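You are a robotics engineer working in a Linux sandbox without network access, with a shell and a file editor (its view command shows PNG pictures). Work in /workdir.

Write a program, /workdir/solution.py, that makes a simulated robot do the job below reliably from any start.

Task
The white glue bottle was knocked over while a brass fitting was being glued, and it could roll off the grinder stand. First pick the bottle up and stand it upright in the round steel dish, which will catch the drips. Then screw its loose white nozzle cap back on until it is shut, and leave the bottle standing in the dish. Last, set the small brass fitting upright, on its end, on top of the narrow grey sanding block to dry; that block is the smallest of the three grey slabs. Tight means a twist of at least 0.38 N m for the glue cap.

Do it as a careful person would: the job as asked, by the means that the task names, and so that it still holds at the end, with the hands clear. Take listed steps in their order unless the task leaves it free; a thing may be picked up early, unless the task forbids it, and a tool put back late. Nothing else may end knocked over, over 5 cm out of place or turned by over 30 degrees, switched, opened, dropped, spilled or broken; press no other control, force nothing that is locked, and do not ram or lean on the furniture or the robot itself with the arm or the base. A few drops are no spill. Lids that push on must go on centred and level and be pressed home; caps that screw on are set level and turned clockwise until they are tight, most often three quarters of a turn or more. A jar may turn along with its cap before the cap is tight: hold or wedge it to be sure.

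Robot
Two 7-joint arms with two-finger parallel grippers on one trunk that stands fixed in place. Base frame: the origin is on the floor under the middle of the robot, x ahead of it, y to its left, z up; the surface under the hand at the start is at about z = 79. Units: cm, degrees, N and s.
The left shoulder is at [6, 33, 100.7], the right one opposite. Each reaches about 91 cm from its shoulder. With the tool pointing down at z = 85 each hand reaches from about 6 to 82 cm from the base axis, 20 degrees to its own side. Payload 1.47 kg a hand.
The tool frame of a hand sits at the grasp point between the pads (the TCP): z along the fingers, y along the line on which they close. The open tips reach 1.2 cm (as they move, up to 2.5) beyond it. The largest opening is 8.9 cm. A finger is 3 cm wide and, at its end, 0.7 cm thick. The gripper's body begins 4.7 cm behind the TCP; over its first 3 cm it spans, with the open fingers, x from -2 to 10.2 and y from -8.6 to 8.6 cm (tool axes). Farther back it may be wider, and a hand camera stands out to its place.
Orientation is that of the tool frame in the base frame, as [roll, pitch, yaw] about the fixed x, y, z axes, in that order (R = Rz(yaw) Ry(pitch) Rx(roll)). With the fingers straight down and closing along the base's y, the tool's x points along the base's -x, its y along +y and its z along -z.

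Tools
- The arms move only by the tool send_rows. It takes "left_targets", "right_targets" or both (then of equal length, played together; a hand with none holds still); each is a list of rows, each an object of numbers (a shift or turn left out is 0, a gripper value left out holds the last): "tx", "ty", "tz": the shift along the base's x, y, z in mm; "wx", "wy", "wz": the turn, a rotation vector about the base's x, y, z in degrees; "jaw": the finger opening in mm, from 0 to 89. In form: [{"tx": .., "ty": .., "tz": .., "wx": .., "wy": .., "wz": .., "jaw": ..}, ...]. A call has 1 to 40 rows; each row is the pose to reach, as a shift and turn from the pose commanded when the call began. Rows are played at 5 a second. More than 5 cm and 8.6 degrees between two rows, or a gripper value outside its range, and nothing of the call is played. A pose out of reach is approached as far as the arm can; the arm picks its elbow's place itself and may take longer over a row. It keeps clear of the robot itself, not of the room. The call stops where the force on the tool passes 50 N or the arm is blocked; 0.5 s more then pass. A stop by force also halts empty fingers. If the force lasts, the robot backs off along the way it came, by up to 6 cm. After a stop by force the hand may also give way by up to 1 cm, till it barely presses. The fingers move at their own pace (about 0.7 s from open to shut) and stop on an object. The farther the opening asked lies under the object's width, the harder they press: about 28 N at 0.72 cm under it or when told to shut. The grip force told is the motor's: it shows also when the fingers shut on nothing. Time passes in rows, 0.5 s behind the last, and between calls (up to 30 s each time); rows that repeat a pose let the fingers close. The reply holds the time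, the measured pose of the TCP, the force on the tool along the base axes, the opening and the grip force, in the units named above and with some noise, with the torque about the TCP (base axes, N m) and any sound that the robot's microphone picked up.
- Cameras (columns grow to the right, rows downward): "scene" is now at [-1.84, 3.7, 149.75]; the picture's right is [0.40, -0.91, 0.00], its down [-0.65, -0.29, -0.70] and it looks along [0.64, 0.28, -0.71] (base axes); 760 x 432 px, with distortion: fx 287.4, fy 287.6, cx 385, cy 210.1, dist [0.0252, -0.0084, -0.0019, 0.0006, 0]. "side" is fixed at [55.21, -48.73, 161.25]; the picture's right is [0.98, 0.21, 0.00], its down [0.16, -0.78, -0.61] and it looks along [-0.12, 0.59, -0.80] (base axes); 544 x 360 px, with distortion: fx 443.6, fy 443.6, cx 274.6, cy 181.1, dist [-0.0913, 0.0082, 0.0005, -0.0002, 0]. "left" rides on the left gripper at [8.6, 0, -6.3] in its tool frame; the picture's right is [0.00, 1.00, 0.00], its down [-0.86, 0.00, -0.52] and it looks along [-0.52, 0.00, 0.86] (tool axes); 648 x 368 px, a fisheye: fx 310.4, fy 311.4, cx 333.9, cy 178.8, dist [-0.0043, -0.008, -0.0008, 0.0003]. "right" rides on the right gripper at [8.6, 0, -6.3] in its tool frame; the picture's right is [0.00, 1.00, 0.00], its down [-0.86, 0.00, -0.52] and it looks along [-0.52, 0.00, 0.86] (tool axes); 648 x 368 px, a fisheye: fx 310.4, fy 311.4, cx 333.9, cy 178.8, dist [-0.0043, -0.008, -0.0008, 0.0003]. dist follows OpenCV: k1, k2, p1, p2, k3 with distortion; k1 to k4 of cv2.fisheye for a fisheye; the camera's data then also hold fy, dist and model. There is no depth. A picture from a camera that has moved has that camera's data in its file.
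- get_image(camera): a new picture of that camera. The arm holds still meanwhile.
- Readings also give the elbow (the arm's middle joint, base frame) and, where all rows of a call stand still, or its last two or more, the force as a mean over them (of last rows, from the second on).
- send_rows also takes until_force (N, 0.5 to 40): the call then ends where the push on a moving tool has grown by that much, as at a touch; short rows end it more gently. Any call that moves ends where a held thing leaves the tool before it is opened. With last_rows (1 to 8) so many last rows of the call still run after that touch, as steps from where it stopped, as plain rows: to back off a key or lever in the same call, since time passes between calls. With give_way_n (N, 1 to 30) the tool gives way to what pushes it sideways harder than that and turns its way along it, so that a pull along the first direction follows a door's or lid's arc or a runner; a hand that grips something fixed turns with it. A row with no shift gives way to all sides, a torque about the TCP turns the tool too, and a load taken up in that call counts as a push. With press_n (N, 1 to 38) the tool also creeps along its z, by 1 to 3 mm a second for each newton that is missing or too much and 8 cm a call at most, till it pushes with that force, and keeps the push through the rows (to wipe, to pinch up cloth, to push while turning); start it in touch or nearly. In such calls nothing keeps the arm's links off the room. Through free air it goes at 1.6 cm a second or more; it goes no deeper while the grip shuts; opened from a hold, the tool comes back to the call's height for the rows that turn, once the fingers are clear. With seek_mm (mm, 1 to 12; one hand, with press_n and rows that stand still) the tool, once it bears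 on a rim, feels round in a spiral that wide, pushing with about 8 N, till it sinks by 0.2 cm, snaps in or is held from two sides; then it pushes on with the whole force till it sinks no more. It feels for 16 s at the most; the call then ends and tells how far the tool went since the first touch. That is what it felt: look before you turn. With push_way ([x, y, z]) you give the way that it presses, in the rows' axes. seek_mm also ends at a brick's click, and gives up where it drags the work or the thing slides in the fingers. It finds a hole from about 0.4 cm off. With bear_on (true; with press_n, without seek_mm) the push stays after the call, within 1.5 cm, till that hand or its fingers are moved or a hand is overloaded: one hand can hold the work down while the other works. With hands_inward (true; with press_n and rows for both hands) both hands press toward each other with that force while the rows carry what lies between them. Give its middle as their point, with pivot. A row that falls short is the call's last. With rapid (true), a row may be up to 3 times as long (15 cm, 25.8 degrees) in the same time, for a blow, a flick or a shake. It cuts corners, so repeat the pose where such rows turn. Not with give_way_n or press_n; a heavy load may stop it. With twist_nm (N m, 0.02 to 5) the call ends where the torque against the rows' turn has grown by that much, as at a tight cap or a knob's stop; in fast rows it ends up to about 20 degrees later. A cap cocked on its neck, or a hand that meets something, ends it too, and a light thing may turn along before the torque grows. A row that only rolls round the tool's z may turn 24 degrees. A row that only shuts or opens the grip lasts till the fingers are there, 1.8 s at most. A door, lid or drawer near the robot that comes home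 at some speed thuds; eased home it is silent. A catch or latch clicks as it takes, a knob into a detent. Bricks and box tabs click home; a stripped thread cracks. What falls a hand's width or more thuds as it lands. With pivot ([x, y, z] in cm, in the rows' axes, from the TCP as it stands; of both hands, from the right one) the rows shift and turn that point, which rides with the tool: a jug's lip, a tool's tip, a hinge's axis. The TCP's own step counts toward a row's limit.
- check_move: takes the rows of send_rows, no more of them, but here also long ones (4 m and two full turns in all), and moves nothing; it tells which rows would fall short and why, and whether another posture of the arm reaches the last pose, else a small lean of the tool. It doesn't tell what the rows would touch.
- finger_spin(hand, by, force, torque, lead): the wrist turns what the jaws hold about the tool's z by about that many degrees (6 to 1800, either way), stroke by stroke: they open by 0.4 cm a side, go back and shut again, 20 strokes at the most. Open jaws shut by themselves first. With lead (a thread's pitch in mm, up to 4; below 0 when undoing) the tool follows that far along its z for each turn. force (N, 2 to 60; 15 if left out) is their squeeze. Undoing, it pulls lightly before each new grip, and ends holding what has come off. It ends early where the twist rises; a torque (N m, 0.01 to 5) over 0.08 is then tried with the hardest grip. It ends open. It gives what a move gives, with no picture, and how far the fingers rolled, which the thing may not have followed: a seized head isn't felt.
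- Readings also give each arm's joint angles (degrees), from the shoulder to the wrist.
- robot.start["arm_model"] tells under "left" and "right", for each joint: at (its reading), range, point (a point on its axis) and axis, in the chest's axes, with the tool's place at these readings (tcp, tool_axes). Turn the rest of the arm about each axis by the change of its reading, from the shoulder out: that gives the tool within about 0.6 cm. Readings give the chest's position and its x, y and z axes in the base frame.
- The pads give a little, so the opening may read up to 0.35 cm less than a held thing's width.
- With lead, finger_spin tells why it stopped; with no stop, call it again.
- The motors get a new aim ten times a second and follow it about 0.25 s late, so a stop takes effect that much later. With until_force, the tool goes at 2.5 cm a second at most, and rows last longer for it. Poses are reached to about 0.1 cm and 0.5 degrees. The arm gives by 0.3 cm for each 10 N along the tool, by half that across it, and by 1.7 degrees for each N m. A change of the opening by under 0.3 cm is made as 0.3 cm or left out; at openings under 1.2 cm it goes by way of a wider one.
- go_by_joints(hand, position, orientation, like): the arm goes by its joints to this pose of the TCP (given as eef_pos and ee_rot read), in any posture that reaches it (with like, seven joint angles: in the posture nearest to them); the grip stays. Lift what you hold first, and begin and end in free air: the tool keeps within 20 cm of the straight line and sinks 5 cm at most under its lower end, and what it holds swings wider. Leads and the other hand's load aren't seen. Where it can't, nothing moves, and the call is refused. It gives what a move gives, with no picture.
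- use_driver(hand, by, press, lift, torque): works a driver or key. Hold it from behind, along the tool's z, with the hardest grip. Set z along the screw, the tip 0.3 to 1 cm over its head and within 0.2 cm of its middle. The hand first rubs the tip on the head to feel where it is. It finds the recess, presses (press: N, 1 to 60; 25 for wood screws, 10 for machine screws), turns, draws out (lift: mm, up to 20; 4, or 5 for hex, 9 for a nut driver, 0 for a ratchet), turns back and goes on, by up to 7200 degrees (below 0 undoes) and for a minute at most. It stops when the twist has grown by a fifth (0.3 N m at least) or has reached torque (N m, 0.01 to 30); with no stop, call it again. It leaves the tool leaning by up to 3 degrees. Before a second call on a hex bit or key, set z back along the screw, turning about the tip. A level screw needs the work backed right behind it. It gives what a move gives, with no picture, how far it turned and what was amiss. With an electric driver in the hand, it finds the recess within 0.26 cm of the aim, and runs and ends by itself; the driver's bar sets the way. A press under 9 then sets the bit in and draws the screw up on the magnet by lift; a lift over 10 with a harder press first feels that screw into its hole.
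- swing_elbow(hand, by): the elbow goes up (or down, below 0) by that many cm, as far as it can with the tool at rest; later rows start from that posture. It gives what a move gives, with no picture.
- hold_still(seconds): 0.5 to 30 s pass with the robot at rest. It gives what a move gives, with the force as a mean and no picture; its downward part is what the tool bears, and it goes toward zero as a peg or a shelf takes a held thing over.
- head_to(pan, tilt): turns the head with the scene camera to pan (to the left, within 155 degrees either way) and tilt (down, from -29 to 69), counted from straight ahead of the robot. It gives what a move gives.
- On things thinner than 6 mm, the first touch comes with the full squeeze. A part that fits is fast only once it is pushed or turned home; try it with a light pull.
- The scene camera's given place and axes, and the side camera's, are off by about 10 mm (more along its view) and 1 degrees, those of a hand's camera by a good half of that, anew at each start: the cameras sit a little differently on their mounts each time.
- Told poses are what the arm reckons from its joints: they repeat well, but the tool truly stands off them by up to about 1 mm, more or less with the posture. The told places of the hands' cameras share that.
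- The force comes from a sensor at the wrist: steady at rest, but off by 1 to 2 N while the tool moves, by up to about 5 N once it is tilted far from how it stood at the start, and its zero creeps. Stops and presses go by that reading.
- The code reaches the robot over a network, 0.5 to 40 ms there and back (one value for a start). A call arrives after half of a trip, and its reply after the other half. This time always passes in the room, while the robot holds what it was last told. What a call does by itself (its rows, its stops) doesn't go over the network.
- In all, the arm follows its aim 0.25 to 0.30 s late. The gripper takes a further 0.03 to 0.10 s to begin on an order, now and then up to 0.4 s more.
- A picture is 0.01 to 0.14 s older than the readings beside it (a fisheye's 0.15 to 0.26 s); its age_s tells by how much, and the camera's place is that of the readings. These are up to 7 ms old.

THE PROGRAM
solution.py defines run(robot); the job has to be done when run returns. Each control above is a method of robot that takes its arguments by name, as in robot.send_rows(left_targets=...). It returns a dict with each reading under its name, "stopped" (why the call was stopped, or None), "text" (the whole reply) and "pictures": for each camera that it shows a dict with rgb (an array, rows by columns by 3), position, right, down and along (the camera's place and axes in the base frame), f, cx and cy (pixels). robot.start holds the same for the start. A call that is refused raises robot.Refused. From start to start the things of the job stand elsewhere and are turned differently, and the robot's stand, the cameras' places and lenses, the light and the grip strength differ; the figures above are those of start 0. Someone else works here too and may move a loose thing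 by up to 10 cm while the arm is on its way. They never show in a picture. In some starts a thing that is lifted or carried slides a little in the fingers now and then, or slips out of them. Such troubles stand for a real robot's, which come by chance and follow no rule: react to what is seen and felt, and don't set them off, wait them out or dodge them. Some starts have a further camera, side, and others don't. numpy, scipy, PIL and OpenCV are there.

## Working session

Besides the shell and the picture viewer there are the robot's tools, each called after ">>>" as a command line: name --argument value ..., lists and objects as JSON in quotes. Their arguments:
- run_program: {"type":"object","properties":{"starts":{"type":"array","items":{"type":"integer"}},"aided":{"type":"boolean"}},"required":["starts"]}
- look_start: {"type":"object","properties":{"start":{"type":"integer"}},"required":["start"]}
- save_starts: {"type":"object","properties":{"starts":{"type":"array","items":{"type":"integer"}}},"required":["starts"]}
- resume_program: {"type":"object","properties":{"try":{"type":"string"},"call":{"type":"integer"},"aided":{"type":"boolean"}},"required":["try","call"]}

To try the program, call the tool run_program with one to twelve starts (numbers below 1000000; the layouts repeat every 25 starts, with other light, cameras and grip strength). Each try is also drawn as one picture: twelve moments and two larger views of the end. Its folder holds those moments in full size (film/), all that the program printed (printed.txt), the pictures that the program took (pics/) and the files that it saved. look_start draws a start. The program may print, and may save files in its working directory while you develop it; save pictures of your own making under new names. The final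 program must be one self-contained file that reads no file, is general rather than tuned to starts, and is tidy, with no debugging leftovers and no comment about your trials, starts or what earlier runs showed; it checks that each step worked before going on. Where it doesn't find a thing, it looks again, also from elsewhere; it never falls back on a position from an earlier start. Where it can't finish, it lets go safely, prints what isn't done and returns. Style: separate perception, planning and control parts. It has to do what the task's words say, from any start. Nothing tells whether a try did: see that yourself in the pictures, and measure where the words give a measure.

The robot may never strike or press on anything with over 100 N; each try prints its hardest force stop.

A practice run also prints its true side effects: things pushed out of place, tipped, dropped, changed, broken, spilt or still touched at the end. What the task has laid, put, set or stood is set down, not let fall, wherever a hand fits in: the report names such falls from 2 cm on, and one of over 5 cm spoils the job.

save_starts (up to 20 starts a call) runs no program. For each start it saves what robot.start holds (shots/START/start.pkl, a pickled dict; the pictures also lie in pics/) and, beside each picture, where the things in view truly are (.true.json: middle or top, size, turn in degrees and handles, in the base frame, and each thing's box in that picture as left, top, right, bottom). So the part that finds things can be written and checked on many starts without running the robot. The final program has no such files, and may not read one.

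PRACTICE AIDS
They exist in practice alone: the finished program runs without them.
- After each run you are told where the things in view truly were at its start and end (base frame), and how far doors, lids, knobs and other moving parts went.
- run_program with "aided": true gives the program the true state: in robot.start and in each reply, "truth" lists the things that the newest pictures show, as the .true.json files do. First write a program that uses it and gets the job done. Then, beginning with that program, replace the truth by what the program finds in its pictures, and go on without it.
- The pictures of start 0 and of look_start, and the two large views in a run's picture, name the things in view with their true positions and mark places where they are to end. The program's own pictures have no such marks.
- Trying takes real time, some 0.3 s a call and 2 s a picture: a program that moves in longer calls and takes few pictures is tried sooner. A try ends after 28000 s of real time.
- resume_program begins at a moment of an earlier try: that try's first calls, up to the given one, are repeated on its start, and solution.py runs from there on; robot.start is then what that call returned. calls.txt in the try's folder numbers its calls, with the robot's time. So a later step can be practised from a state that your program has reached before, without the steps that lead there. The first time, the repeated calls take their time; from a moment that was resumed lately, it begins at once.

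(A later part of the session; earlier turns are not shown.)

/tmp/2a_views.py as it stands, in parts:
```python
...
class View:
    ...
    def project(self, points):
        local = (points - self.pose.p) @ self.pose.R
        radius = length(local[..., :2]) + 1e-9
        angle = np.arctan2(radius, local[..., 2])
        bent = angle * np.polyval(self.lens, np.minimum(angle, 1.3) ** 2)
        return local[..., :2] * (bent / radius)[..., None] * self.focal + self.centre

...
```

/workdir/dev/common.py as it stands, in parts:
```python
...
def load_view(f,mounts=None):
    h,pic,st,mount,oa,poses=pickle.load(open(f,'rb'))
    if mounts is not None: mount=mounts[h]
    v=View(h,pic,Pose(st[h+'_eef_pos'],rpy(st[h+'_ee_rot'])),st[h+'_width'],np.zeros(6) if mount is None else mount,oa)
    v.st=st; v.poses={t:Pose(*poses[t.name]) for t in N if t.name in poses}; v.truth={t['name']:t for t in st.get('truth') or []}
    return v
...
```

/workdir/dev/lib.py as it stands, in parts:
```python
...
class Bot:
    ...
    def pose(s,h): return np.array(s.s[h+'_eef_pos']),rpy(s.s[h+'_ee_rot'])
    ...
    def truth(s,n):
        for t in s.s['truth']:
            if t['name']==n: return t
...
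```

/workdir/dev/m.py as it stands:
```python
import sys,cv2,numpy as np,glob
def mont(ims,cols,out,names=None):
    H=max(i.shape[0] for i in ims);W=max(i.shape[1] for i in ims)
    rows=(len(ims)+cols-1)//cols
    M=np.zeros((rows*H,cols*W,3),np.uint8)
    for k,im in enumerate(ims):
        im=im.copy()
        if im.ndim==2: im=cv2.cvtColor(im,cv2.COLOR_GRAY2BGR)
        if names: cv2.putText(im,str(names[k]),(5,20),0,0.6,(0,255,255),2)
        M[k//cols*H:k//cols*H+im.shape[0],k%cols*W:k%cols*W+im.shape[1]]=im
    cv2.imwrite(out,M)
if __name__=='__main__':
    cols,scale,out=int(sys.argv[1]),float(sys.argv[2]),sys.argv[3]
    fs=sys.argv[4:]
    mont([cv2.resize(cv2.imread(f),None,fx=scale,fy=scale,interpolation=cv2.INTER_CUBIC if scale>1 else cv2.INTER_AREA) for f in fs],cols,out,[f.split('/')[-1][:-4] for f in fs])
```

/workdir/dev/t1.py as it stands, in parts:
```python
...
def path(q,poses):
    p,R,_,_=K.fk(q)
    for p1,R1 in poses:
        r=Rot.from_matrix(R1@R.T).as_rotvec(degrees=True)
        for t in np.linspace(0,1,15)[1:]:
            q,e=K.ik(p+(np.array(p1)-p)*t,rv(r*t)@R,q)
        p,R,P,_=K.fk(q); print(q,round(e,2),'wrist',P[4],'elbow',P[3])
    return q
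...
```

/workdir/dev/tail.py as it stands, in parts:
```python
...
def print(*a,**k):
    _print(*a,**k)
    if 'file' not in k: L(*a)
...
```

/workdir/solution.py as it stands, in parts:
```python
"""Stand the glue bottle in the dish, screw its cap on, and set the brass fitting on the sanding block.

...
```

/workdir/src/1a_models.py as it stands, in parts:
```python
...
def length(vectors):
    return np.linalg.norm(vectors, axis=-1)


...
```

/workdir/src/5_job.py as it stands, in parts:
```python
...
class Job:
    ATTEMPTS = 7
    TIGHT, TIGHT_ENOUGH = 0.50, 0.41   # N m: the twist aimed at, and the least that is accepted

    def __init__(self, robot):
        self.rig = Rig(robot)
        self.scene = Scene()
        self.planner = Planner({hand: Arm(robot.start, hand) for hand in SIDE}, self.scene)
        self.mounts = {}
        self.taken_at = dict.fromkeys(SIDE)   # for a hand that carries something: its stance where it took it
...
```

```bash
cd /workdir && cat dev/src_v6/*.py > solution.py; for r in 035_start2 035_start9 035_start4 035_start15; do echo == $r; sed -n '/NOOK/,$p' runs/$r/log.txt | grep -v 'force on the tool' | grep -v 'NOOK?.*False' | sed -e 's/brass fitting/F/; s/ \[[ 0-9-]*\] off/ off/; s/ true \[/ [/' | cut -c1-150; done
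```

```text
== 035_start2
298s c190 NOOK? (6, -2) True
314s c197 travel left [54.6  5.7 92.2] yaw30 lean24 3s True off 1
315s c199 find F left True [0.74, 0.73] err [ 0.05  0.01 -0.01] tilt 0.0/0 [55.0, 6.0, 80.6]
321s c203 still F True [0.61, 0.41] err [ 0.05  0.01 -0.01] tilt 0.0/0 [55.0, 6.0, 80.6]
324s c205 stop stopped in ro the held thing left the tool [('left', [54.59, 5.85, 86.58], [0.7, 0.5, -0.5])]
324s c205 NOOK setback the F is not in the left hand
331s c210 NOOK set (6, -2)
331s c210 STEP stand_fitting
356s c215 travel right [54.8  6.1 91. ] yaw150 lean-25 17s True off 1
357s c217 find F right True [0.76, 0.76] err [-0.07 -0.03 -0.  ] tilt 0.0/0 [55.0, 6.1, 80.6]
363s c221 still F True [0.6, 0.59] err [-0.07 -0.03 -0.  ] tilt 0.0/0 [55.0, 6.1, 80.6]
375s c226 travel right [74.8 -0.2 92.9] yaw174 lean-25 13s True off 1
376s c228 grip F [0.78, 0.76, 0.76] [-1.04  0.02  2.83] [ 0.44  0.02 -0.9 ] 2.77 27.8 err [-0.02 -0.01  0.05] tilt 1.3/3 [75.1, -0.3, 91.5]
376s c228 find sanding block right True [0.89, 0.89] err [-0.29 -0.25 -0.1 ] tilt 0.0/0 [78.2, 1.6, 84.0]
390s c235 find F right True [0.86, 0.85] err [-0.1   0.01 -0.1 ] tilt 0.0/0 [75.5, -0.3, 87.6]
390s c235 done: stand the F on the block
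400s c241 end, real 717
== 035_start9
300s c189 NOOK? (4, 2) True
319s c199 travel left [37.   6.4 87.2] yaw-150 lean-60 4s True off 1
320s c201 find F left True [0.7, 0.69] err [-0.02 -0.04  0.  ] tilt 0.0/0 [45.0, 11.0, 80.6]
327s c205 still F True [0.72, 0.71] err [-0.02 -0.04  0.  ] tilt 0.0/0 [45.0, 11.0, 80.6]
332s c209 travel left [47.8 12.3 86.7] yaw-150 lean-60 3s True off 1
333s c211 grip F [0.84, 0.8, 0.79] [-2.43  0.04  3.27] [ 0.83 -0.   -0.55] 2.73 26.8 err [ 0.08  0.01 -0.05] tilt 3.7/2 [49.0, 13.0, 84.6]
351s c219 travel left [ 45.8  18.5 108.7] yaw-60 lean-20 5s True off 4
352s c221 find F left True [0.65, 0.63] err [-0.06 -0.03  0.  ] tilt 0.0/0 [48.9, 12.9, 80.6]
352s c221 AFTER move_on_table F err [-0.06 -0.03  0.  ] tilt 0.0/0 [48.9, 12.9, 80.6]
360s c225 NOOK set (4, 2)
360s c225 STEP stand_fitting
380s c229 travel left [44.9 10.9 90.9] yaw30 lean15 4s True off 1
381s c231 find F left True [0.9, 0.48, 0.44] err [-0.05 -0.07 -0.01] tilt 0.0/0 [48.9, 12.9, 80.6]
381s c231 setback: there is no clear way to a grip
451s c303 survey 92s lock [67.9  6.6 83.7] 0 ttle [46.5 -4.3 88.7] 0 dish [46.4 -4.1 81.1] 0  cap [46.5 -4.3 99.2] 0 ting [48.8 12.8 80.6] 0
451s c303 STEP stand_fitting
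496s c310 travel left [48.2 12.4 92.2] yaw30 lean36 8s True off 2
497s c312 find F left True [0.71, 0.7] err [-0.02 -0.05  0.  ] tilt 0.0/0 [48.9, 12.9, 80.6]
503s c316 still F True [0.57, 0.56] err [-0.02 -0.05  0.  ] tilt 0.0/0 [48.9, 12.9, 80.6]
514s c322 travel left [34.8  9.  87.2] yaw-180 lean36 9s True off 3
515s c324 grip F [0.86, 0.86, 0.81] [1.77 0.13 3.95] [-0.57  0.01 -0.82] 2.65 27.8 err [-0.1  -0.1  -0.02] tilt 1.2/1 [34.0, 9.0, 84.6]
534s c332 travel left [34.  11.  95.4] yaw-90 lean-20 5s True off 1
535s c334 find F left True [0.74, 0.73] err [-0.02 -0.03 -0.  ] tilt 0.0/0 [34.2, 9.0, 80.6]
535s c334 AFTER move_on_table F err [-0.02 -0.03 -0.  ] tilt 0.0/0 [34.2, 9.0, 80.6]
566s c337 travel left [34.2  9.  90.6] yaw75 lean-0 5s True off 3
567s c339 find F left True [0.73, 0.73] err [-0.03 -0.01 -0.  ] tilt 0.0/0 [34.2, 9.0, 80.6]
573s c343 still F True [0.69, 0.68] err [-0.03 -0.01 -0.  ] tilt 0.0/0 [34.2, 9.0, 80.6]
586s c352 travel left [67.8  6.6 92.3] yaw153 lean-0 14s True off 1
587s c354 grip F [0.9, 0.89, 0.89] [-0.18  0.03  2.71] [ 0.01 -0.   -1.  ] 2.44 27.3 err [-0.09 -0.07 -0.13] tilt 0.5/0 [67.8, 6.7, 91.3]
587s c354 find sanding block left True [0.81, 0.75] err [ 0.08 -0.19 -0.42] tilt 0.0/0 [68.1, 6.7, 84.0]
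600s c361 find F left True [0.81, 0.8] err [-0.21  0.01 -0.42] tilt 0.0/0 [68.3, 6.5, 87.6]
600s c361 done: stand the F on the block
608s c366 end, real 1103
== 035_start4
305s c190 NOOK? (0, 8) True
329s c202 travel left [46.4  7.9 87.2] yaw-160 lean-60 6s True off 3
330s c204 find F left True [0.71, 0.7] err [-0.01 -0.01 -0.01] tilt 0.0/0 [55.0, 11.0, 80.6]
337s c208 still F True [0.75, 0.74] err [-0.01 -0.01 -0.01] tilt 0.0/0 [55.0, 11.0, 80.6]
344s c212 travel left [53.9 18.4 86.8] yaw-150 lean-60 5s True off 1
345s c214 grip F [0.91, 0.9, 0.89] [-2.64  0.05  3.34] [ 0.88  0.   -0.48] 2.44 27.5 err [ 0.03 -0.06 -0.11] tilt 1.0/2 [55.2, 19.3, 84.6]
364s c222 travel left [ 47.2  32.6 104.8] yaw-60 lean-0 5s True off 2
365s c224 find F left True [0.67, 0.65] err [ 0.01  0.12 -0.01] tilt 0.0/0 [55.0, 19.0, 80.6]
365s c224 AFTER move_on_table F err [ 0.01  0.12 -0.01] tilt 0.0/0 [55.0, 19.0, 80.6]
372s c227 NOOK set (0, 8)
372s c227 STEP stand_fitting
390s c232 travel left [54.8 10.9 91. ] yaw30 lean25 5s True off 5
392s c234 find F left True [0.86, 0.4, 0.38] err [-0.01  0.17  0.  ] tilt 0.0/0 [55.0, 19.0, 80.6]
392s c234 setback: there is no clear way to a grip
413s c253 travel left [ 42.5  -4.  115. ] yaw0 lean28 2s True off 6
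467s c307 survey 87s lock [78.1  6.5 83.6] 0 ttle [55.1 -4.5 88.8] 0 dish [55.5 -4.6 81.1] 0  cap [55.  -4.4 99.1] 0 ting [55.  19.1 80.6] 0
467s c307 STEP stand_fitting
509s c313 travel left [54.5 18.8 91.6] yaw30 lean36 6s True off 1
510s c315 find F left True [0.71, 0.71] err [0.02 0.17 0.  ] tilt 0.0/0 [55.0, 19.0, 80.6]
516s c319 still F True [0.71, 0.7] err [0.02 0.17 0.  ] tilt 0.0/0 [55.0, 19.0, 80.6]
526s c325 travel left [44.6  9.  86.6] yaw180 lean36 9s True off 1
527s c327 grip F [0.98, 0.97, 0.97] [1.65 0.05 3.59] [-0.6  0.  -0.8] 2.41 26.8 err [-0.3  -0.04 -0.08] tilt 1.4/2 [44.1, 9.0, 84.5]
547s c335 travel left [44.  11.  95.4] yaw-90 lean-20 5s True off 5
548s c337 find F left True [0.7, 0.69] err [ 0.01  0.04 -0.  ] tilt 0.0/0 [44.3, 9.0, 80.6]
548s c337 AFTER move_on_table F err [ 0.01  0.04 -0.  ] tilt 0.0/0 [44.3, 9.0, 80.6]
576s c341 travel left [44.4  9.1 90.9] yaw30 lean-15 7s True off 4
577s c343 find F left True [0.81, 0.79] err [-0.03  0.13 -0.  ] tilt 0.0/0 [44.3, 9.0, 80.6]
583s c347 still F True [0.63, 0.62] err [-0.03  0.13 -0.  ] tilt 0.0/0 [44.3, 9.0, 80.6]
590s c350 stop stopped (left the held thing left the tool []
590s c350 setback: the F is not in the left hand
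657s c420 survey 39s lock [78.1  6.6 83.6] 0 ttle [55.  -4.5 88.9] 0 dish [55.6 -4.6 81.1] 0  cap [55.  -4.4 99.2] 0 ting [52.9  9.4 80.6] 0
657s c420 STEP stand_fitting
698s c427 travel left [52.8  9.5 90.9] yaw150 lean-15 5s True off 6
699s c429 find F left True [0.8, 0.79] err [-0.07 -0.02 -0.  ] tilt 0.0/0 [52.8, 9.4, 80.6]
706s c433 still F True [0.7, 0.7] err [-0.07 -0.02 -0.  ] tilt 0.0/0 [52.8, 9.4, 80.6]
714s c438 travel left [75.5  4.9 92.6] yaw150 lean-15 7s True off 0
716s c440 grip F [0.92, 0.89, 0.89] [-0.78  0.08  2.95] [ 0.24  0.01 -0.97] 2.41 25.6 err [-0.11  0.06 -0.02] tilt 0.9/1 [75.6, 4.8, 91.2]
716s c440 find sanding block left True [0.7, 0.69] err [-0.01 -0.1  -0.42] tilt 0.0/0 [78.1, 6.7, 84.0]
730s c447 find F left True [0.78, 0.78] err [-0.2   0.07 -0.42] tilt 0.0/0 [75.8, 4.9, 87.6]
730s c447 done: stand the F on the block
738s c452 end, real 1307
== 035_start15
374s c242 NOOK? (3, 3) True
393s c248 the robot refused go_by_joints: it found no way there; nothing moved
401s c255 travel left [37.1  1.4 87.2] yaw-150 lean-60 3s True off 2
402s c257 find F left True [0.71, 0.71] err [ 0.11  0.03 -0.01] tilt 0.0/0 [45.0, 6.0, 80.6]
408s c261 still F True [0.72, 0.69] err [ 0.11  0.03 -0.01] tilt 0.0/0 [45.0, 6.0, 80.6]
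414s c265 travel left [47.   8.1 86.7] yaw-140 lean-60 3s True off 1
414s c267 grip F [0.83, 0.81, 0.8] [-2.46  0.04  3.38] [ 0.81  0.01 -0.59] 2.76 22.8 err [ 0.25  0.09 -0.15] tilt 6.2/0 [47.9, 9.0, 84.6]
421s c270 travel left [47.1  8.2 87. ] yaw-140 lean-54 7s True off 1
422s c272 grip F [0.83, 0.82, 0.8] [-2.44  0.05  3.18] [ 0.84 -0.01 -0.55] 2.76 22.8 err [0.12 0.06 0.01] tilt 2.8/6 [47.9, 8.9, 84.7]
440s c279 travel left [ 44.9  14.6 108.7] yaw-60 lean-20 3s True off 5
441s c281 find F left True [0.63, 0.58] err [ 0.02  0.03 -0.  ] tilt 0.0/0 [47.9, 9.0, 80.6]
441s c281 AFTER move_on_table F err [ 0.02  0.03 -0.  ] tilt 0.0/0 [47.9, 9.0, 80.6]
449s c285 NOOK set (3, 3)
449s c285 STEP stand_fitting
477s c290 travel left [44.9  5.8 91. ] yaw45 lean25 5s True off 4
478s c292 find F left True [0.89, 0.3, 0.26] err [ 0.11  0.05 -0.  ] tilt 0.0/0 [47.9, 9.0, 80.6]
478s c292 setback: there is no clear way to a grip
550s c365 survey 74s lock [67.9  1.7 83.7] 0 ttle [ 46.8 -10.3  88.8] 0 dish [ 46.7 -10.3  81.1] 0  cap [ 46.8 -10.3  99.2] 0 ting [47.9  9.  80.6] 0
550s c365 STEP stand_fitting
593s c372 travel left [47.7  8.8 91.6] yaw40 lean24 6s True off 3
594s c374 find F left True [0.72, 0.71] err [ 0.15  0.08 -0.01] tilt 0.0/0 [47.9, 9.0, 80.6]
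600s c378 still F True [0.63, 0.6] err [ 0.15  0.08 -0.01] tilt 0.0/0 [47.9, 9.0, 80.6]
608s c382 travel left [34.3  8.9 86.6] yaw160 lean24 6s True off 2
609s c384 grip F [0.9, 0.89, 0.88] [1.18 0.03 3.38] [-0.42  0.02 -0.91] 2.8 23.2 err [-0.1   0.06  0.04] tilt 1.2/1 [34.1, 8.9, 84.6]
612s c386 stop stopped in ro the held thing left the tool [('left', [34.41, 8.91, 86.51], [0.5, 0.3, -0.1])]
612s c386 setback: the F is not in the left hand
663s c440 travel right [ 42.5   4.  115. ] yaw0 lean28 1s True off 6
677s c458 survey 84s lock [67.9  1.7 83.7] 0 ttle [ 46.8 -10.3  88.8] 0 dish [ 46.7 -10.3  81.1] 0  cap [ 46.8 -10.3  99.2] 0 ting [36.4 12.3 80.3] 90
677s c458 STEP stand_fitting
722s c465 travel left [35.7 11.6 90.9] yaw-138 lean-48 7s True off 2
723s c467 find F left True [0.74, 0.66] err [ 0.13 -0.06  0.09] tilt 90.0/90 [36.4, 12.3, 80.2]
729s c471 still F True [0.73, 0.72] err [ 0.13 -0.06  0.09] tilt 90.0/90 [36.4, 12.3, 80.2]
732s c473 stop stopped in ro the held thing left the tool [('left', [35.68, 11.5, 86.89], [0.1, 0.3, 0.0])]
732s c473 setback: the F is not in the left hand
741s c478 not done: stand the F on the block
741s c478 end, real 1357
```

```bash
cd /workdir && sed -i 's/    ATTEMPTS = 7/    ATTEMPTS = 9/' src/5_job.py && ./build.sh && md5sum solution.py && rm -rf dev/src_v7 && cp -r src dev/src_v7 && python3 -m pyflakes solution.py 2>&1 | head; diff -r dev/src_v6 src | grep -c '^[<>]'
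```

```text
67acf2af607efcf3d318b3d6694663d3  solution.py
python3.13: No module named pyflakes
59
```

>>> run_program --starts '[120002,230104,340215,450319]'

```text
start 120002: the program ran to its end; ended at 335 s after 222 calls; force stops 0; side effects: none; picture: runs/036_start120002/film.png
truly, at the start (base frame, cm): wood glue bottle middle [44.3, 10.1, 82.6], turned -90.0 degrees; steel parts dish middle [60.3, -6.7, 81.1], turned 90.0 degrees; brass fitting middle [55.0, 6.0, 80.6], turned -90.0 degrees; grey sanding block middle [78.2, 1.6, 84.0], turned -145.0 degrees; tool rest middle [58.6, -18.5, 88.0], slid to 0.0 (shut 0.0, open 2.2); tool rest clamp knob middle [57.7, -22.1, 87.1], turned to 180.0 degrees (shut 0.0, open 180.0); eye shield middle [67.0, -18.4, 106.1], turned to 0.0 degrees (shut 100.0, open 0.0); glue cap middle [45.0, -10.0, 81.1], turned -90.0 degrees; grinding wheel middle [69.2, -18.7, 89.7], turned to 0.0 degrees (shut 0.0, open 360.0); belt roller middle [42.9, -40.3, 87.9], turned to 0.0 degrees (shut 0.0, open 360.0); grinder switch middle [60.7, -29.5, 82.1], turned to -14.0 degrees (shut -14.0, open 14.0); fittings box middle [65.2, 16.6, 89.0], turned -57.0 degrees; clear fittings pack middle [71.1, 16.1, 86.8], turned -57.0 degrees; concrete paver middle [62.4, 33.7, 81.5], turned -57.0 degrees; grey lapping stone middle [68.5, 37.7, 85.5], turned -31.0 degrees; orange rag middle [82.4, -10.2, 83.1], its own corners [[73.6, -5.3, 79.5], [72.3, -14.6, 79.2], [93.5, -18.3, 80.3], [92.2, 2.5, 81.0]], 49% lying open
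truly, at the end (base frame, cm): wood glue bottle middle [60.4, -7.2, 88.7], turned 165.0 degrees; steel parts dish middle [60.3, -6.7, 81.1], turned 90.0 degrees; brass fitting middle [78.3, 1.5, 87.6], turned -90.0 degrees; grey sanding block middle [78.2, 1.6, 84.0], turned -145.0 degrees; belt roller middle [42.9, -40.3, 87.9], turned to 0.0 degrees (shut 0.0, open 360.0); quench pot middle [47.0, -60.0, 83.5], turned -90.0 degrees
truly, parts that move: tool rest slides from 0 (shut) to 22 (open) mm: 0 at the start, 0 to 0 on the way, 0 at the end; tool rest clamp knob turns from 0 (shut) to 180 (open) degrees: 180 at the start, 180 to 180 on the way, 180 at the end; eye shield turns from 100 (shut) to 0 (open) degrees: 0 at the start, 0 to 0 on the way, 0 at the end; grinding wheel turns from 0 (shut) to 360 (open) degrees: 0 at the start, 0 to 0 on the way, 0 at the end; belt roller turns from 0 (shut) to 360 (open) degrees: 0 at the start, 0 to 0 on the way, 0 at the end; grinder switch turns from -14 (shut) to 14 (open) degrees: -14 at the start, -14 to -14 on the way, -14 at the end
done: stand the glue bottle in the dish
cap tightened to 0.52 N m
done: screw the cap on
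done: stand the brass fitting on the block

start 230104: the program ran to its end; ended at 627 s after 416 calls; force stops 0; side effects: brass nipple tipped; picture: runs/036_start230104/film.png
truly, at the start (base frame, cm): wood glue bottle middle [44.3, 15.1, 82.6], turned -90.0 degrees; steel parts dish middle [55.4, -4.6, 81.1], turned -76.0 degrees; brass fitting middle [55.0, 11.0, 80.6], turned -90.0 degrees; grey sanding block middle [78.2, 6.6, 84.0], turned -145.0 degrees; eye shield middle [67.0, -13.4, 106.1], turned to 0.0 degrees (shut 100.0, open 0.0); tool rest middle [58.6, -13.5, 88.0], slid to 0.0 (shut 0.0, open 2.2); tool rest clamp knob middle [57.7, -17.1, 87.1], turned to 180.0 degrees (shut 0.0, open 180.0); glue cap middle [45.0, -5.0, 81.1], turned -90.0 degrees; belt roller middle [42.9, -35.3, 87.9], turned to 0.0 degrees (shut 0.0, open 360.0); grinding wheel middle [69.2, -13.7, 89.7], turned to 0.0 degrees (shut 0.0, open 360.0); grinder switch middle [60.7, -24.5, 82.1], turned to -14.0 degrees (shut -14.0, open 14.0); fittings box middle [65.2, 21.6, 89.0], turned -57.0 degrees
truly, at the end (base frame, cm): wood glue bottle middle [54.9, -4.6, 88.7], turned 129.0 degrees; steel parts dish middle [55.4, -4.6, 81.1], turned -76.0 degrees; brass fitting middle [75.7, 4.9, 87.6], turned 160.0 degrees; grey sanding block middle [78.2, 6.6, 84.0], turned -145.0 degrees; belt roller middle [42.9, -35.3, 87.9], turned to 0.0 degrees (shut 0.0, open 360.0); quench pot middle [47.0, -55.0, 83.5], turned -90.0 degrees
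truly, parts that move: eye shield turns from 100 (shut) to 0 (open) degrees: 0 at the start, 0 to 0 on the way, 0 at the end; tool rest slides from 0 (shut) to 22 (open) mm: 0 at the start, 0 to 0 on the way, 0 at the end; tool rest clamp knob turns from 0 (shut) to 180 (open) degrees: 180 at the start, 180 to 180 on the way, 180 at the end; belt roller turns from 0 (shut) to 360 (open) degrees: 0 at the start, 0 to 0 on the way, 0 at the end; grinding wheel turns from 0 (shut) to 360 (open) degrees: 0 at the start, 0 to 0 on the way, 0 at the end; grinder switch turns from -14 (shut) to 14 (open) degrees: -14 at the start, -14 to -14 on the way, -14 at the end
done: stand the glue bottle in the dish
cap tightened to 0.52 N m
done: screw the cap on
setback: the brass fitting is not in the left hand
setback: the brass fitting is not in the left hand
done: stand the brass fitting on the block

start 340215: the program ran to its end; ended at 346 s after 226 calls; force stops 0; side effects: none; picture: runs/036_start340215/film.png
truly, at the start (base frame, cm): wood glue bottle middle [34.3, 10.1, 82.6], turned -90.0 degrees; steel parts dish middle [46.6, -10.4, 81.1], turned 49.0 degrees; brass fitting middle [45.0, 6.0, 80.6], turned -90.0 degrees; grey sanding block middle [68.2, 1.6, 84.0], turned -145.0 degrees; eye shield middle [57.0, -18.4, 106.1], turned to 0.0 degrees (shut 100.0, open 0.0); tool rest middle [48.6, -18.5, 88.0], slid to 0.0 (shut 0.0, open 2.2); tool rest clamp knob middle [47.7, -22.1, 87.1], turned to 180.0 degrees (shut 0.0, open 180.0); grinding wheel middle [59.2, -18.7, 89.7], turned to 0.0 degrees (shut 0.0, open 360.0); glue cap middle [35.0, -10.0, 81.1], turned -90.0 degrees; grinder switch middle [50.7, -29.5, 82.1], turned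 to -14.0 degrees (shut -14.0, open 14.0); belt roller middle [32.9, -40.3, 87.9], turned to 0.0 degrees (shut 0.0, open 360.0); fittings box middle [55.2, 16.6, 89.0], turned -57.0 degrees; orange rag middle [72.4, -10.2, 83.1], its own corners [[63.6, -5.3, 79.5], [62.3, -14.6, 79.2], [83.5, -18.3, 80.3], [82.2, 2.5, 81.0]], 49% lying open; clear fittings pack middle [61.1, 16.1, 86.8], turned -57.0 degrees; wide pine packer middle [68.2, 1.8, 80.5], turned -145.0 degrees; concrete paver middle [52.4, 33.7, 81.5], turned -57.0 degrees
truly, at the end (base frame, cm): wood glue bottle middle [46.3, -10.4, 88.7], turned 129.0 degrees; steel parts dish middle [46.6, -10.4, 81.1], turned 49.0 degrees; brass fitting middle [67.8, 1.4, 87.6], turned -91.0 degrees; grey sanding block middle [68.2, 1.6, 84.0], turned -145.0 degrees; belt roller middle [32.9, -40.3, 87.9], turned to 0.0 degrees (shut 0.0, open 360.0); glue cap middle [46.3, -10.4, 99.2], turned 70.0 degrees; tool rest clamp knob middle [47.7, -22.1, 87.1], turned to 180.0 degrees (shut 0.0, open 180.0); eye shield middle [57.0, -18.4, 106.1], turned to 0.0 degrees (shut 100.0, open 0.0); tool rest middle [48.6, -18.5, 88.0], slid to 0.0 (shut 0.0, open 2.2); quench pot middle [37.0, -60.0, 83.5], turned -90.0 degrees; rusty steel wedge middle [46.5, 64.0, 90.7], turned -12.0 degrees; grinder switch middle [50.7, -29.5, 82.1], turned to -14.0 degrees (shut -14.0, open 14.0); concrete paver middle [52.4, 33.7, 81.5], turned -57.0 degrees; grey lapping stone middle [58.5, 37.7, 85.5], turned -31.0 degrees; fittings box middle [55.2, 16.6, 89.0], turned -57.0 degrees
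truly, parts that move: eye shield turns from 100 (shut) to 0 (open) degrees: 0 at the start, 0 to 0 on the way, 0 at the end; tool rest slides from 0 (shut) to 22 (open) mm: 0 at the start, 0 to 0 on the way, 0 at the end; tool rest clamp knob turns from 0 (shut) to 180 (open) degrees: 180 at the start, 180 to 180 on the way, 180 at the end; grinding wheel turns from 0 (shut) to 360 (open) degrees: 0 at the start, 0 to 0 on the way, 0 at the end; grinder switch turns from -14 (shut) to 14 (open) degrees: -14 at the start, -14 to -14 on the way, -14 at the end; belt roller turns from 0 (shut) to 360 (open) degrees: 0 at the start, 0 to 0 on the way, 0 at the end
done: stand the glue bottle in the dish
cap tightened to 0.52 N m
done: screw the cap on
done: stand the brass fitting on the block

start 450319: the program ran to its end; ended at 356 s after 222 calls; force stops 0; side effects: none; picture: runs/036_start450319/film.png
truly, at the start (base frame, cm): wood glue bottle middle [39.3, 5.1, 82.6], turned -90.0 degrees; steel parts dish middle [39.5, -28.7, 81.1], turned 72.0 degrees; brass fitting middle [50.0, 1.0, 80.6], turned -90.0 degrees; grey sanding block middle [73.1, -3.4, 84.0], turned -145.0 degrees; fittings box middle [60.2, 11.6, 89.0], turned -57.0 degrees; eye shield middle [62.0, -23.4, 106.1], turned to 0.0 degrees (shut 100.0, open 0.0); tool rest middle [53.6, -23.5, 88.0], slid to 0.0 (shut 0.0, open 2.2); tool rest clamp knob middle [52.7, -27.1, 87.1], turned to 180.0 degrees (shut 0.0, open 180.0); clear fittings pack middle [66.1, 11.1, 86.8], turned -57.0 degrees; glue cap middle [40.0, -15.0, 81.1], turned -90.0 degrees; grinding wheel middle [64.2, -23.7, 89.7], turned to 0.0 degrees (shut 0.0, open 360.0); belt roller middle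 [37.9, -45.3, 87.9], turned to 0.0 degrees (shut 0.0, open 360.0); concrete paver middle [57.4, 28.7, 81.5], turned -57.0 degrees; grinder switch middle [55.7, -34.5, 82.1], turned to -14.0 degrees (shut -14.0, open 14.0); grey lapping stone middle [63.5, 32.7, 85.5], turned -31.0 degrees; wide pine packer middle [73.2, -3.2, 80.5], turned -145.0 degrees
truly, at the end (base frame, cm): wood glue bottle middle [39.6, -28.8, 88.7], turned 129.0 degrees; steel parts dish middle [39.5, -28.7, 81.1], turned 72.0 degrees; brass fitting middle [70.7, -5.2, 87.6], turned -70.0 degrees; grey sanding block middle [73.2, -3.4, 84.0], turned -145.0 degrees; glue cap middle [39.6, -28.8, 99.2], turned -80.0 degrees; belt roller middle [37.9, -45.3, 87.9], turned to 0.0 degrees (shut 0.0, open 360.0); tool rest clamp knob middle [52.7, -27.1, 87.1], turned to 180.0 degrees (shut 0.0, open 180.0); tool rest middle [53.6, -23.5, 88.0], slid to 0.0 (shut 0.0, open 2.2); rusty steel wedge middle [51.5, 59.0, 90.7], turned -12.0 degrees; eye shield middle [62.0, -23.4, 106.1], turned to 0.0 degrees (shut 100.0, open 0.0); grinder switch middle [55.7, -34.5, 82.1], turned to -14.0 degrees (shut -14.0, open 14.0); quench pot middle [42.0, -65.0, 83.5], turned -90.0 degrees
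truly, parts that move: eye shield turns from 100 (shut) to 0 (open) degrees: 0 at the start, 0 to 0 on the way, 0 at the end; tool rest slides from 0 (shut) to 22 (open) mm: 0 at the start, 0 to 0 on the way, 0 at the end; tool rest clamp knob turns from 0 (shut) to 180 (open) degrees: 180 at the start, 180 to 180 on the way, 180 at the end; grinding wheel turns from 0 (shut) to 360 (open) degrees: 0 at the start, 0 to 0 on the way, 0 at the end; belt roller turns from 0 (shut) to 360 (open) degrees: 0 at the start, 0 to 0 on the way, 0 at the end; grinder switch turns from -14 (shut) to 14 (open) degrees: -14 at the start, -14 to -14 on the way, -14 at the end
done: stand the glue bottle in the dish
cap tightened to 0.55 N m
done: screw the cap on
done: stand the brass fitting on the block
```

```bash
cd /workdir; ls runs/036_start230104/pics/*.png | grep -v /000 | xargs -n1 basename | sed -n '33,100p' | tr '\n' ' '; F=$(ls runs/036_start230104/pics/*.png | grep -v '/000'); python3 - <<'EOF'
exec(open('/workdir/dev/common.py').read())
fs=[f for f in sorted(glob.glob('runs/036_start230104/pics/*.png')) if '/000' not in f]
ims=[];names=[]
for f in fs[33:35]+fs[55:57]+fs[-4:]:
    im=cv2.imread(f); t=np.log(im.astype(np.float32)+8); c=cv2.GaussianBlur(2*t[...,1]-t[...,0]-t[...,2]+0.5*(t[...,2]-t[...,0]),(0,0),6)*(im.mean(2)>25); y,x=np.unravel_index(c[40:-40,100:-100].argmax(),(288,448)); x+=100;y+=40
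    ims.append(cv2.resize(cv2.getRectSubPix(im,(100,100),(float(x),float(y))),None,fx=3.2,fy=3.2,interpolation=cv2.INTER_CUBIC)); names.append(os.path.basename(f))
mont(ims,4,'/tmp/a.png',names)
EOF
```

```text
222_left.png 233_left.png 238_left.png 241_left.png 248_left.png 252_left.png 267_left.png 270_left.png 273_left.png 276_left.png 280_left.png 283_left.png 286_left.png 289_left.png 292_left.png 296_left.png 305_right.png 308_right.png 311_right.png 314_right.png 317_right.png 320_right.png 323_right.png 327_right.png 330_right.png 334_right.png 343_left.png 347_left.png 360_left.png 363_left.png 366_left.png 369_left.png 372_left.png 375_left.png 378_left.png 381_left.png 385_left.png 389_left.png 395_right.png 398_right.png 401_right.png 404_right.png 407_right.png 410_right.png 414_right.png 417_right.png 420_right.png 424_right.png 434_left.png 438_left.png 446_left.png 454_left.png 
```

View /tmp/a.png

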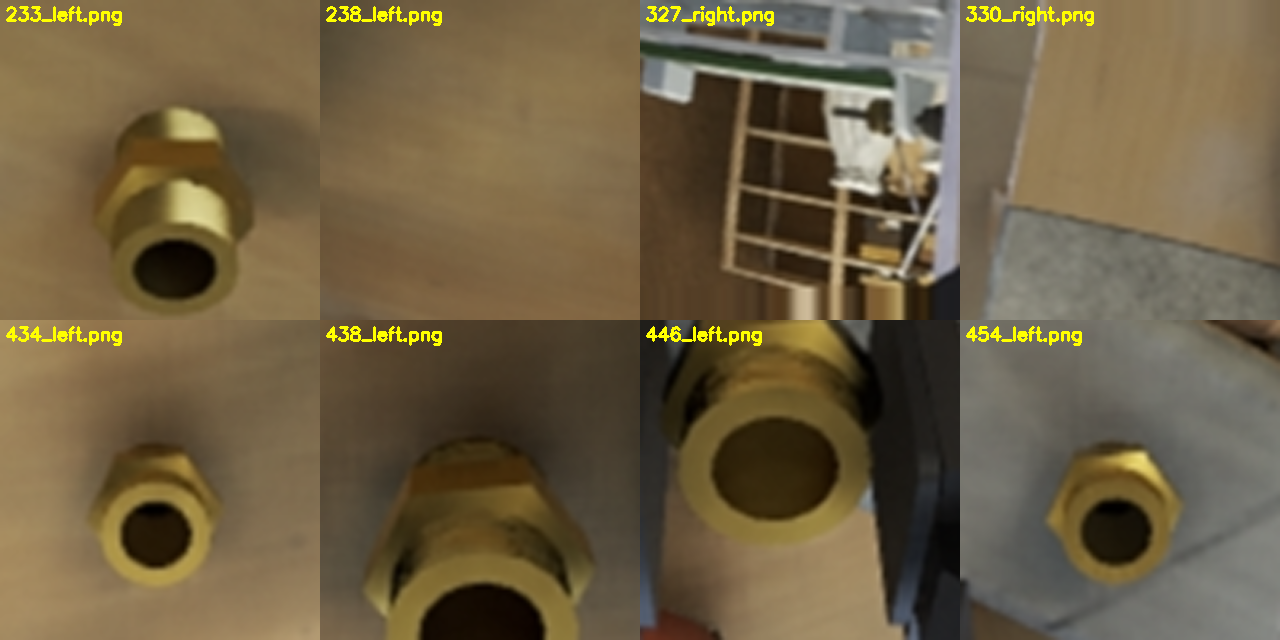

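```bash
cd /workdir && python3 - <<'EOF'
exec(open('/workdir/dev/common.py').read())
ims=[];names=[]
L=[('034_start9',147),('034_start9',152),('034_start2',87),('035_start15',467),('035_start15',471),('035_start9',324),('035_start9',211),('035_start4',327)]
for r,c in L:
    v=load_view(f'runs/{r}/v{c:03d}.pkl'); t=v.truth.get('brass fitting'); ctr=np.array(t['centre']); u=v.project(ctr); half=int(310*2.4/length(v.pose.p-ctr))
    ims.append(cv2.resize(cv2.getRectSubPix(v.rgb[...,::-1].copy(),(2*half,2*half),tuple(map(float,u))),(320,320),interpolation=cv2.INTER_CUBIC)); names.append(f'{r} {c}')
    if c in(147,467): print(t)
mont(ims,4,'/tmp/a.png',names)
EOF
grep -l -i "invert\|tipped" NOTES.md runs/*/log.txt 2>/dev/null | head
```

```text
{'name': 'brass fitting', 'centre': [34.0, -16.2, 80.6], 'size': [2.8, 2.4, 3.2], 'yaw': 30.0, 'tilt': 0, 'foot_top_z': [79.0, 82.2]}
{'name': 'brass fitting', 'centre': [36.4, 12.3, 80.2], 'size': [2.8, 2.4, 3.2], 'yaw': -48.0, 'tilt': 90, 'foot_top_z': [78.5, 82.0]}
NOTES.md
```

View /tmp/a.png

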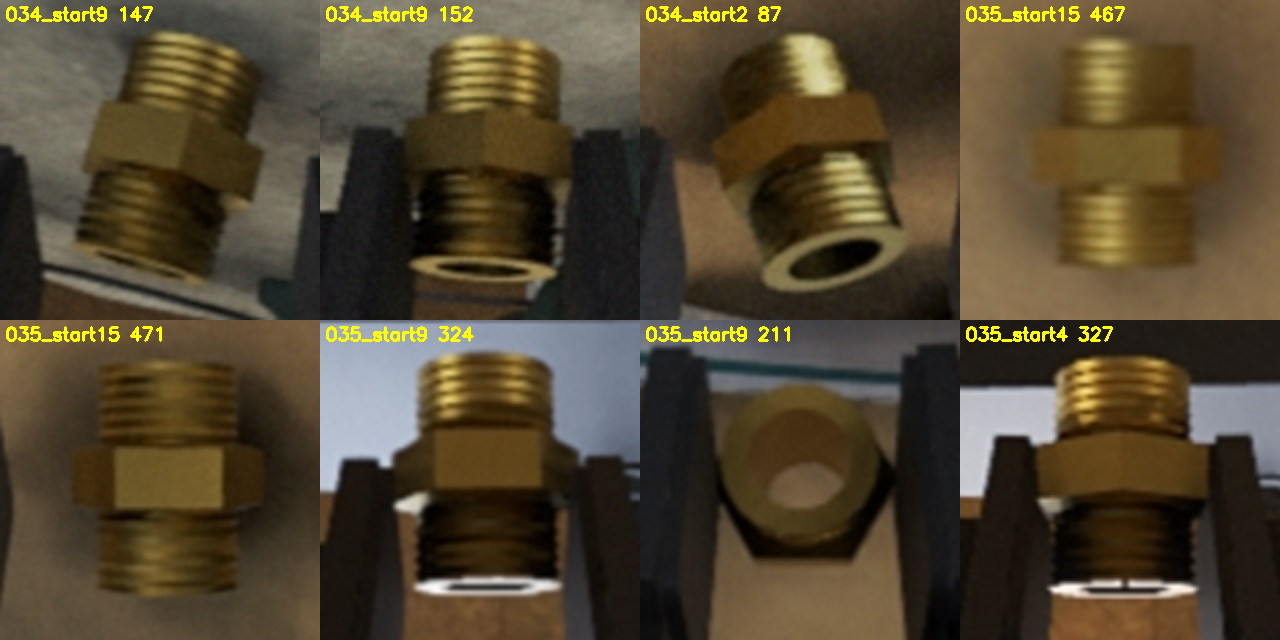

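```bash
cd /workdir && python3 dev/m.py 4 0.5 /tmp/a.png $(for n in 233 238 241 248 252 343 347 434 438 446 454; do ls runs/036_start230104/pics/${n}_*.png; done) runs/036_start230104/pics/222_left.png; awk '{print $1,$2,$4}' runs/036_start230104/calls.txt | sed -n '212,232p;300,314p' | tr '\n' ';'
```

```text
212 335.2 go_by_joints;213 336.6 go_by_joints;214 337.7 hold_still;215 337.7 get_image;216 338.5 send_rows;217 342.9 send_rows;218 343.9 hold_still;219 343.9 get_image;220 345.2 send_rows;221 347.6 send_rows;222 349.2 go_by_joints;223 350.9 go_by_joints;224 352.1 send_rows;225 353.9 go_by_joints;226 355.8 go_by_joints;227 357.6 go_by_joints;228 359.5 go_by_joints;229 360.4 send_rows;230 362.2 go_by_joints;231 363.3 go_by_joints;232 364.3 hold_still;300 458.8 send_rows;301 460.6 go_by_joints;302 462.3 go_by_joints;303 464.0 go_by_joints;304 465.0 hold_still;305 465.0 get_image;306 465.9 send_rows;307 470.2 send_rows;308 471.2 hold_still;309 471.2 get_image;310 472.6 send_rows;311 474.4 send_rows;312 475.3 send_rows;313 477.9 send_rows;314 479.6 go_by_joints;
```

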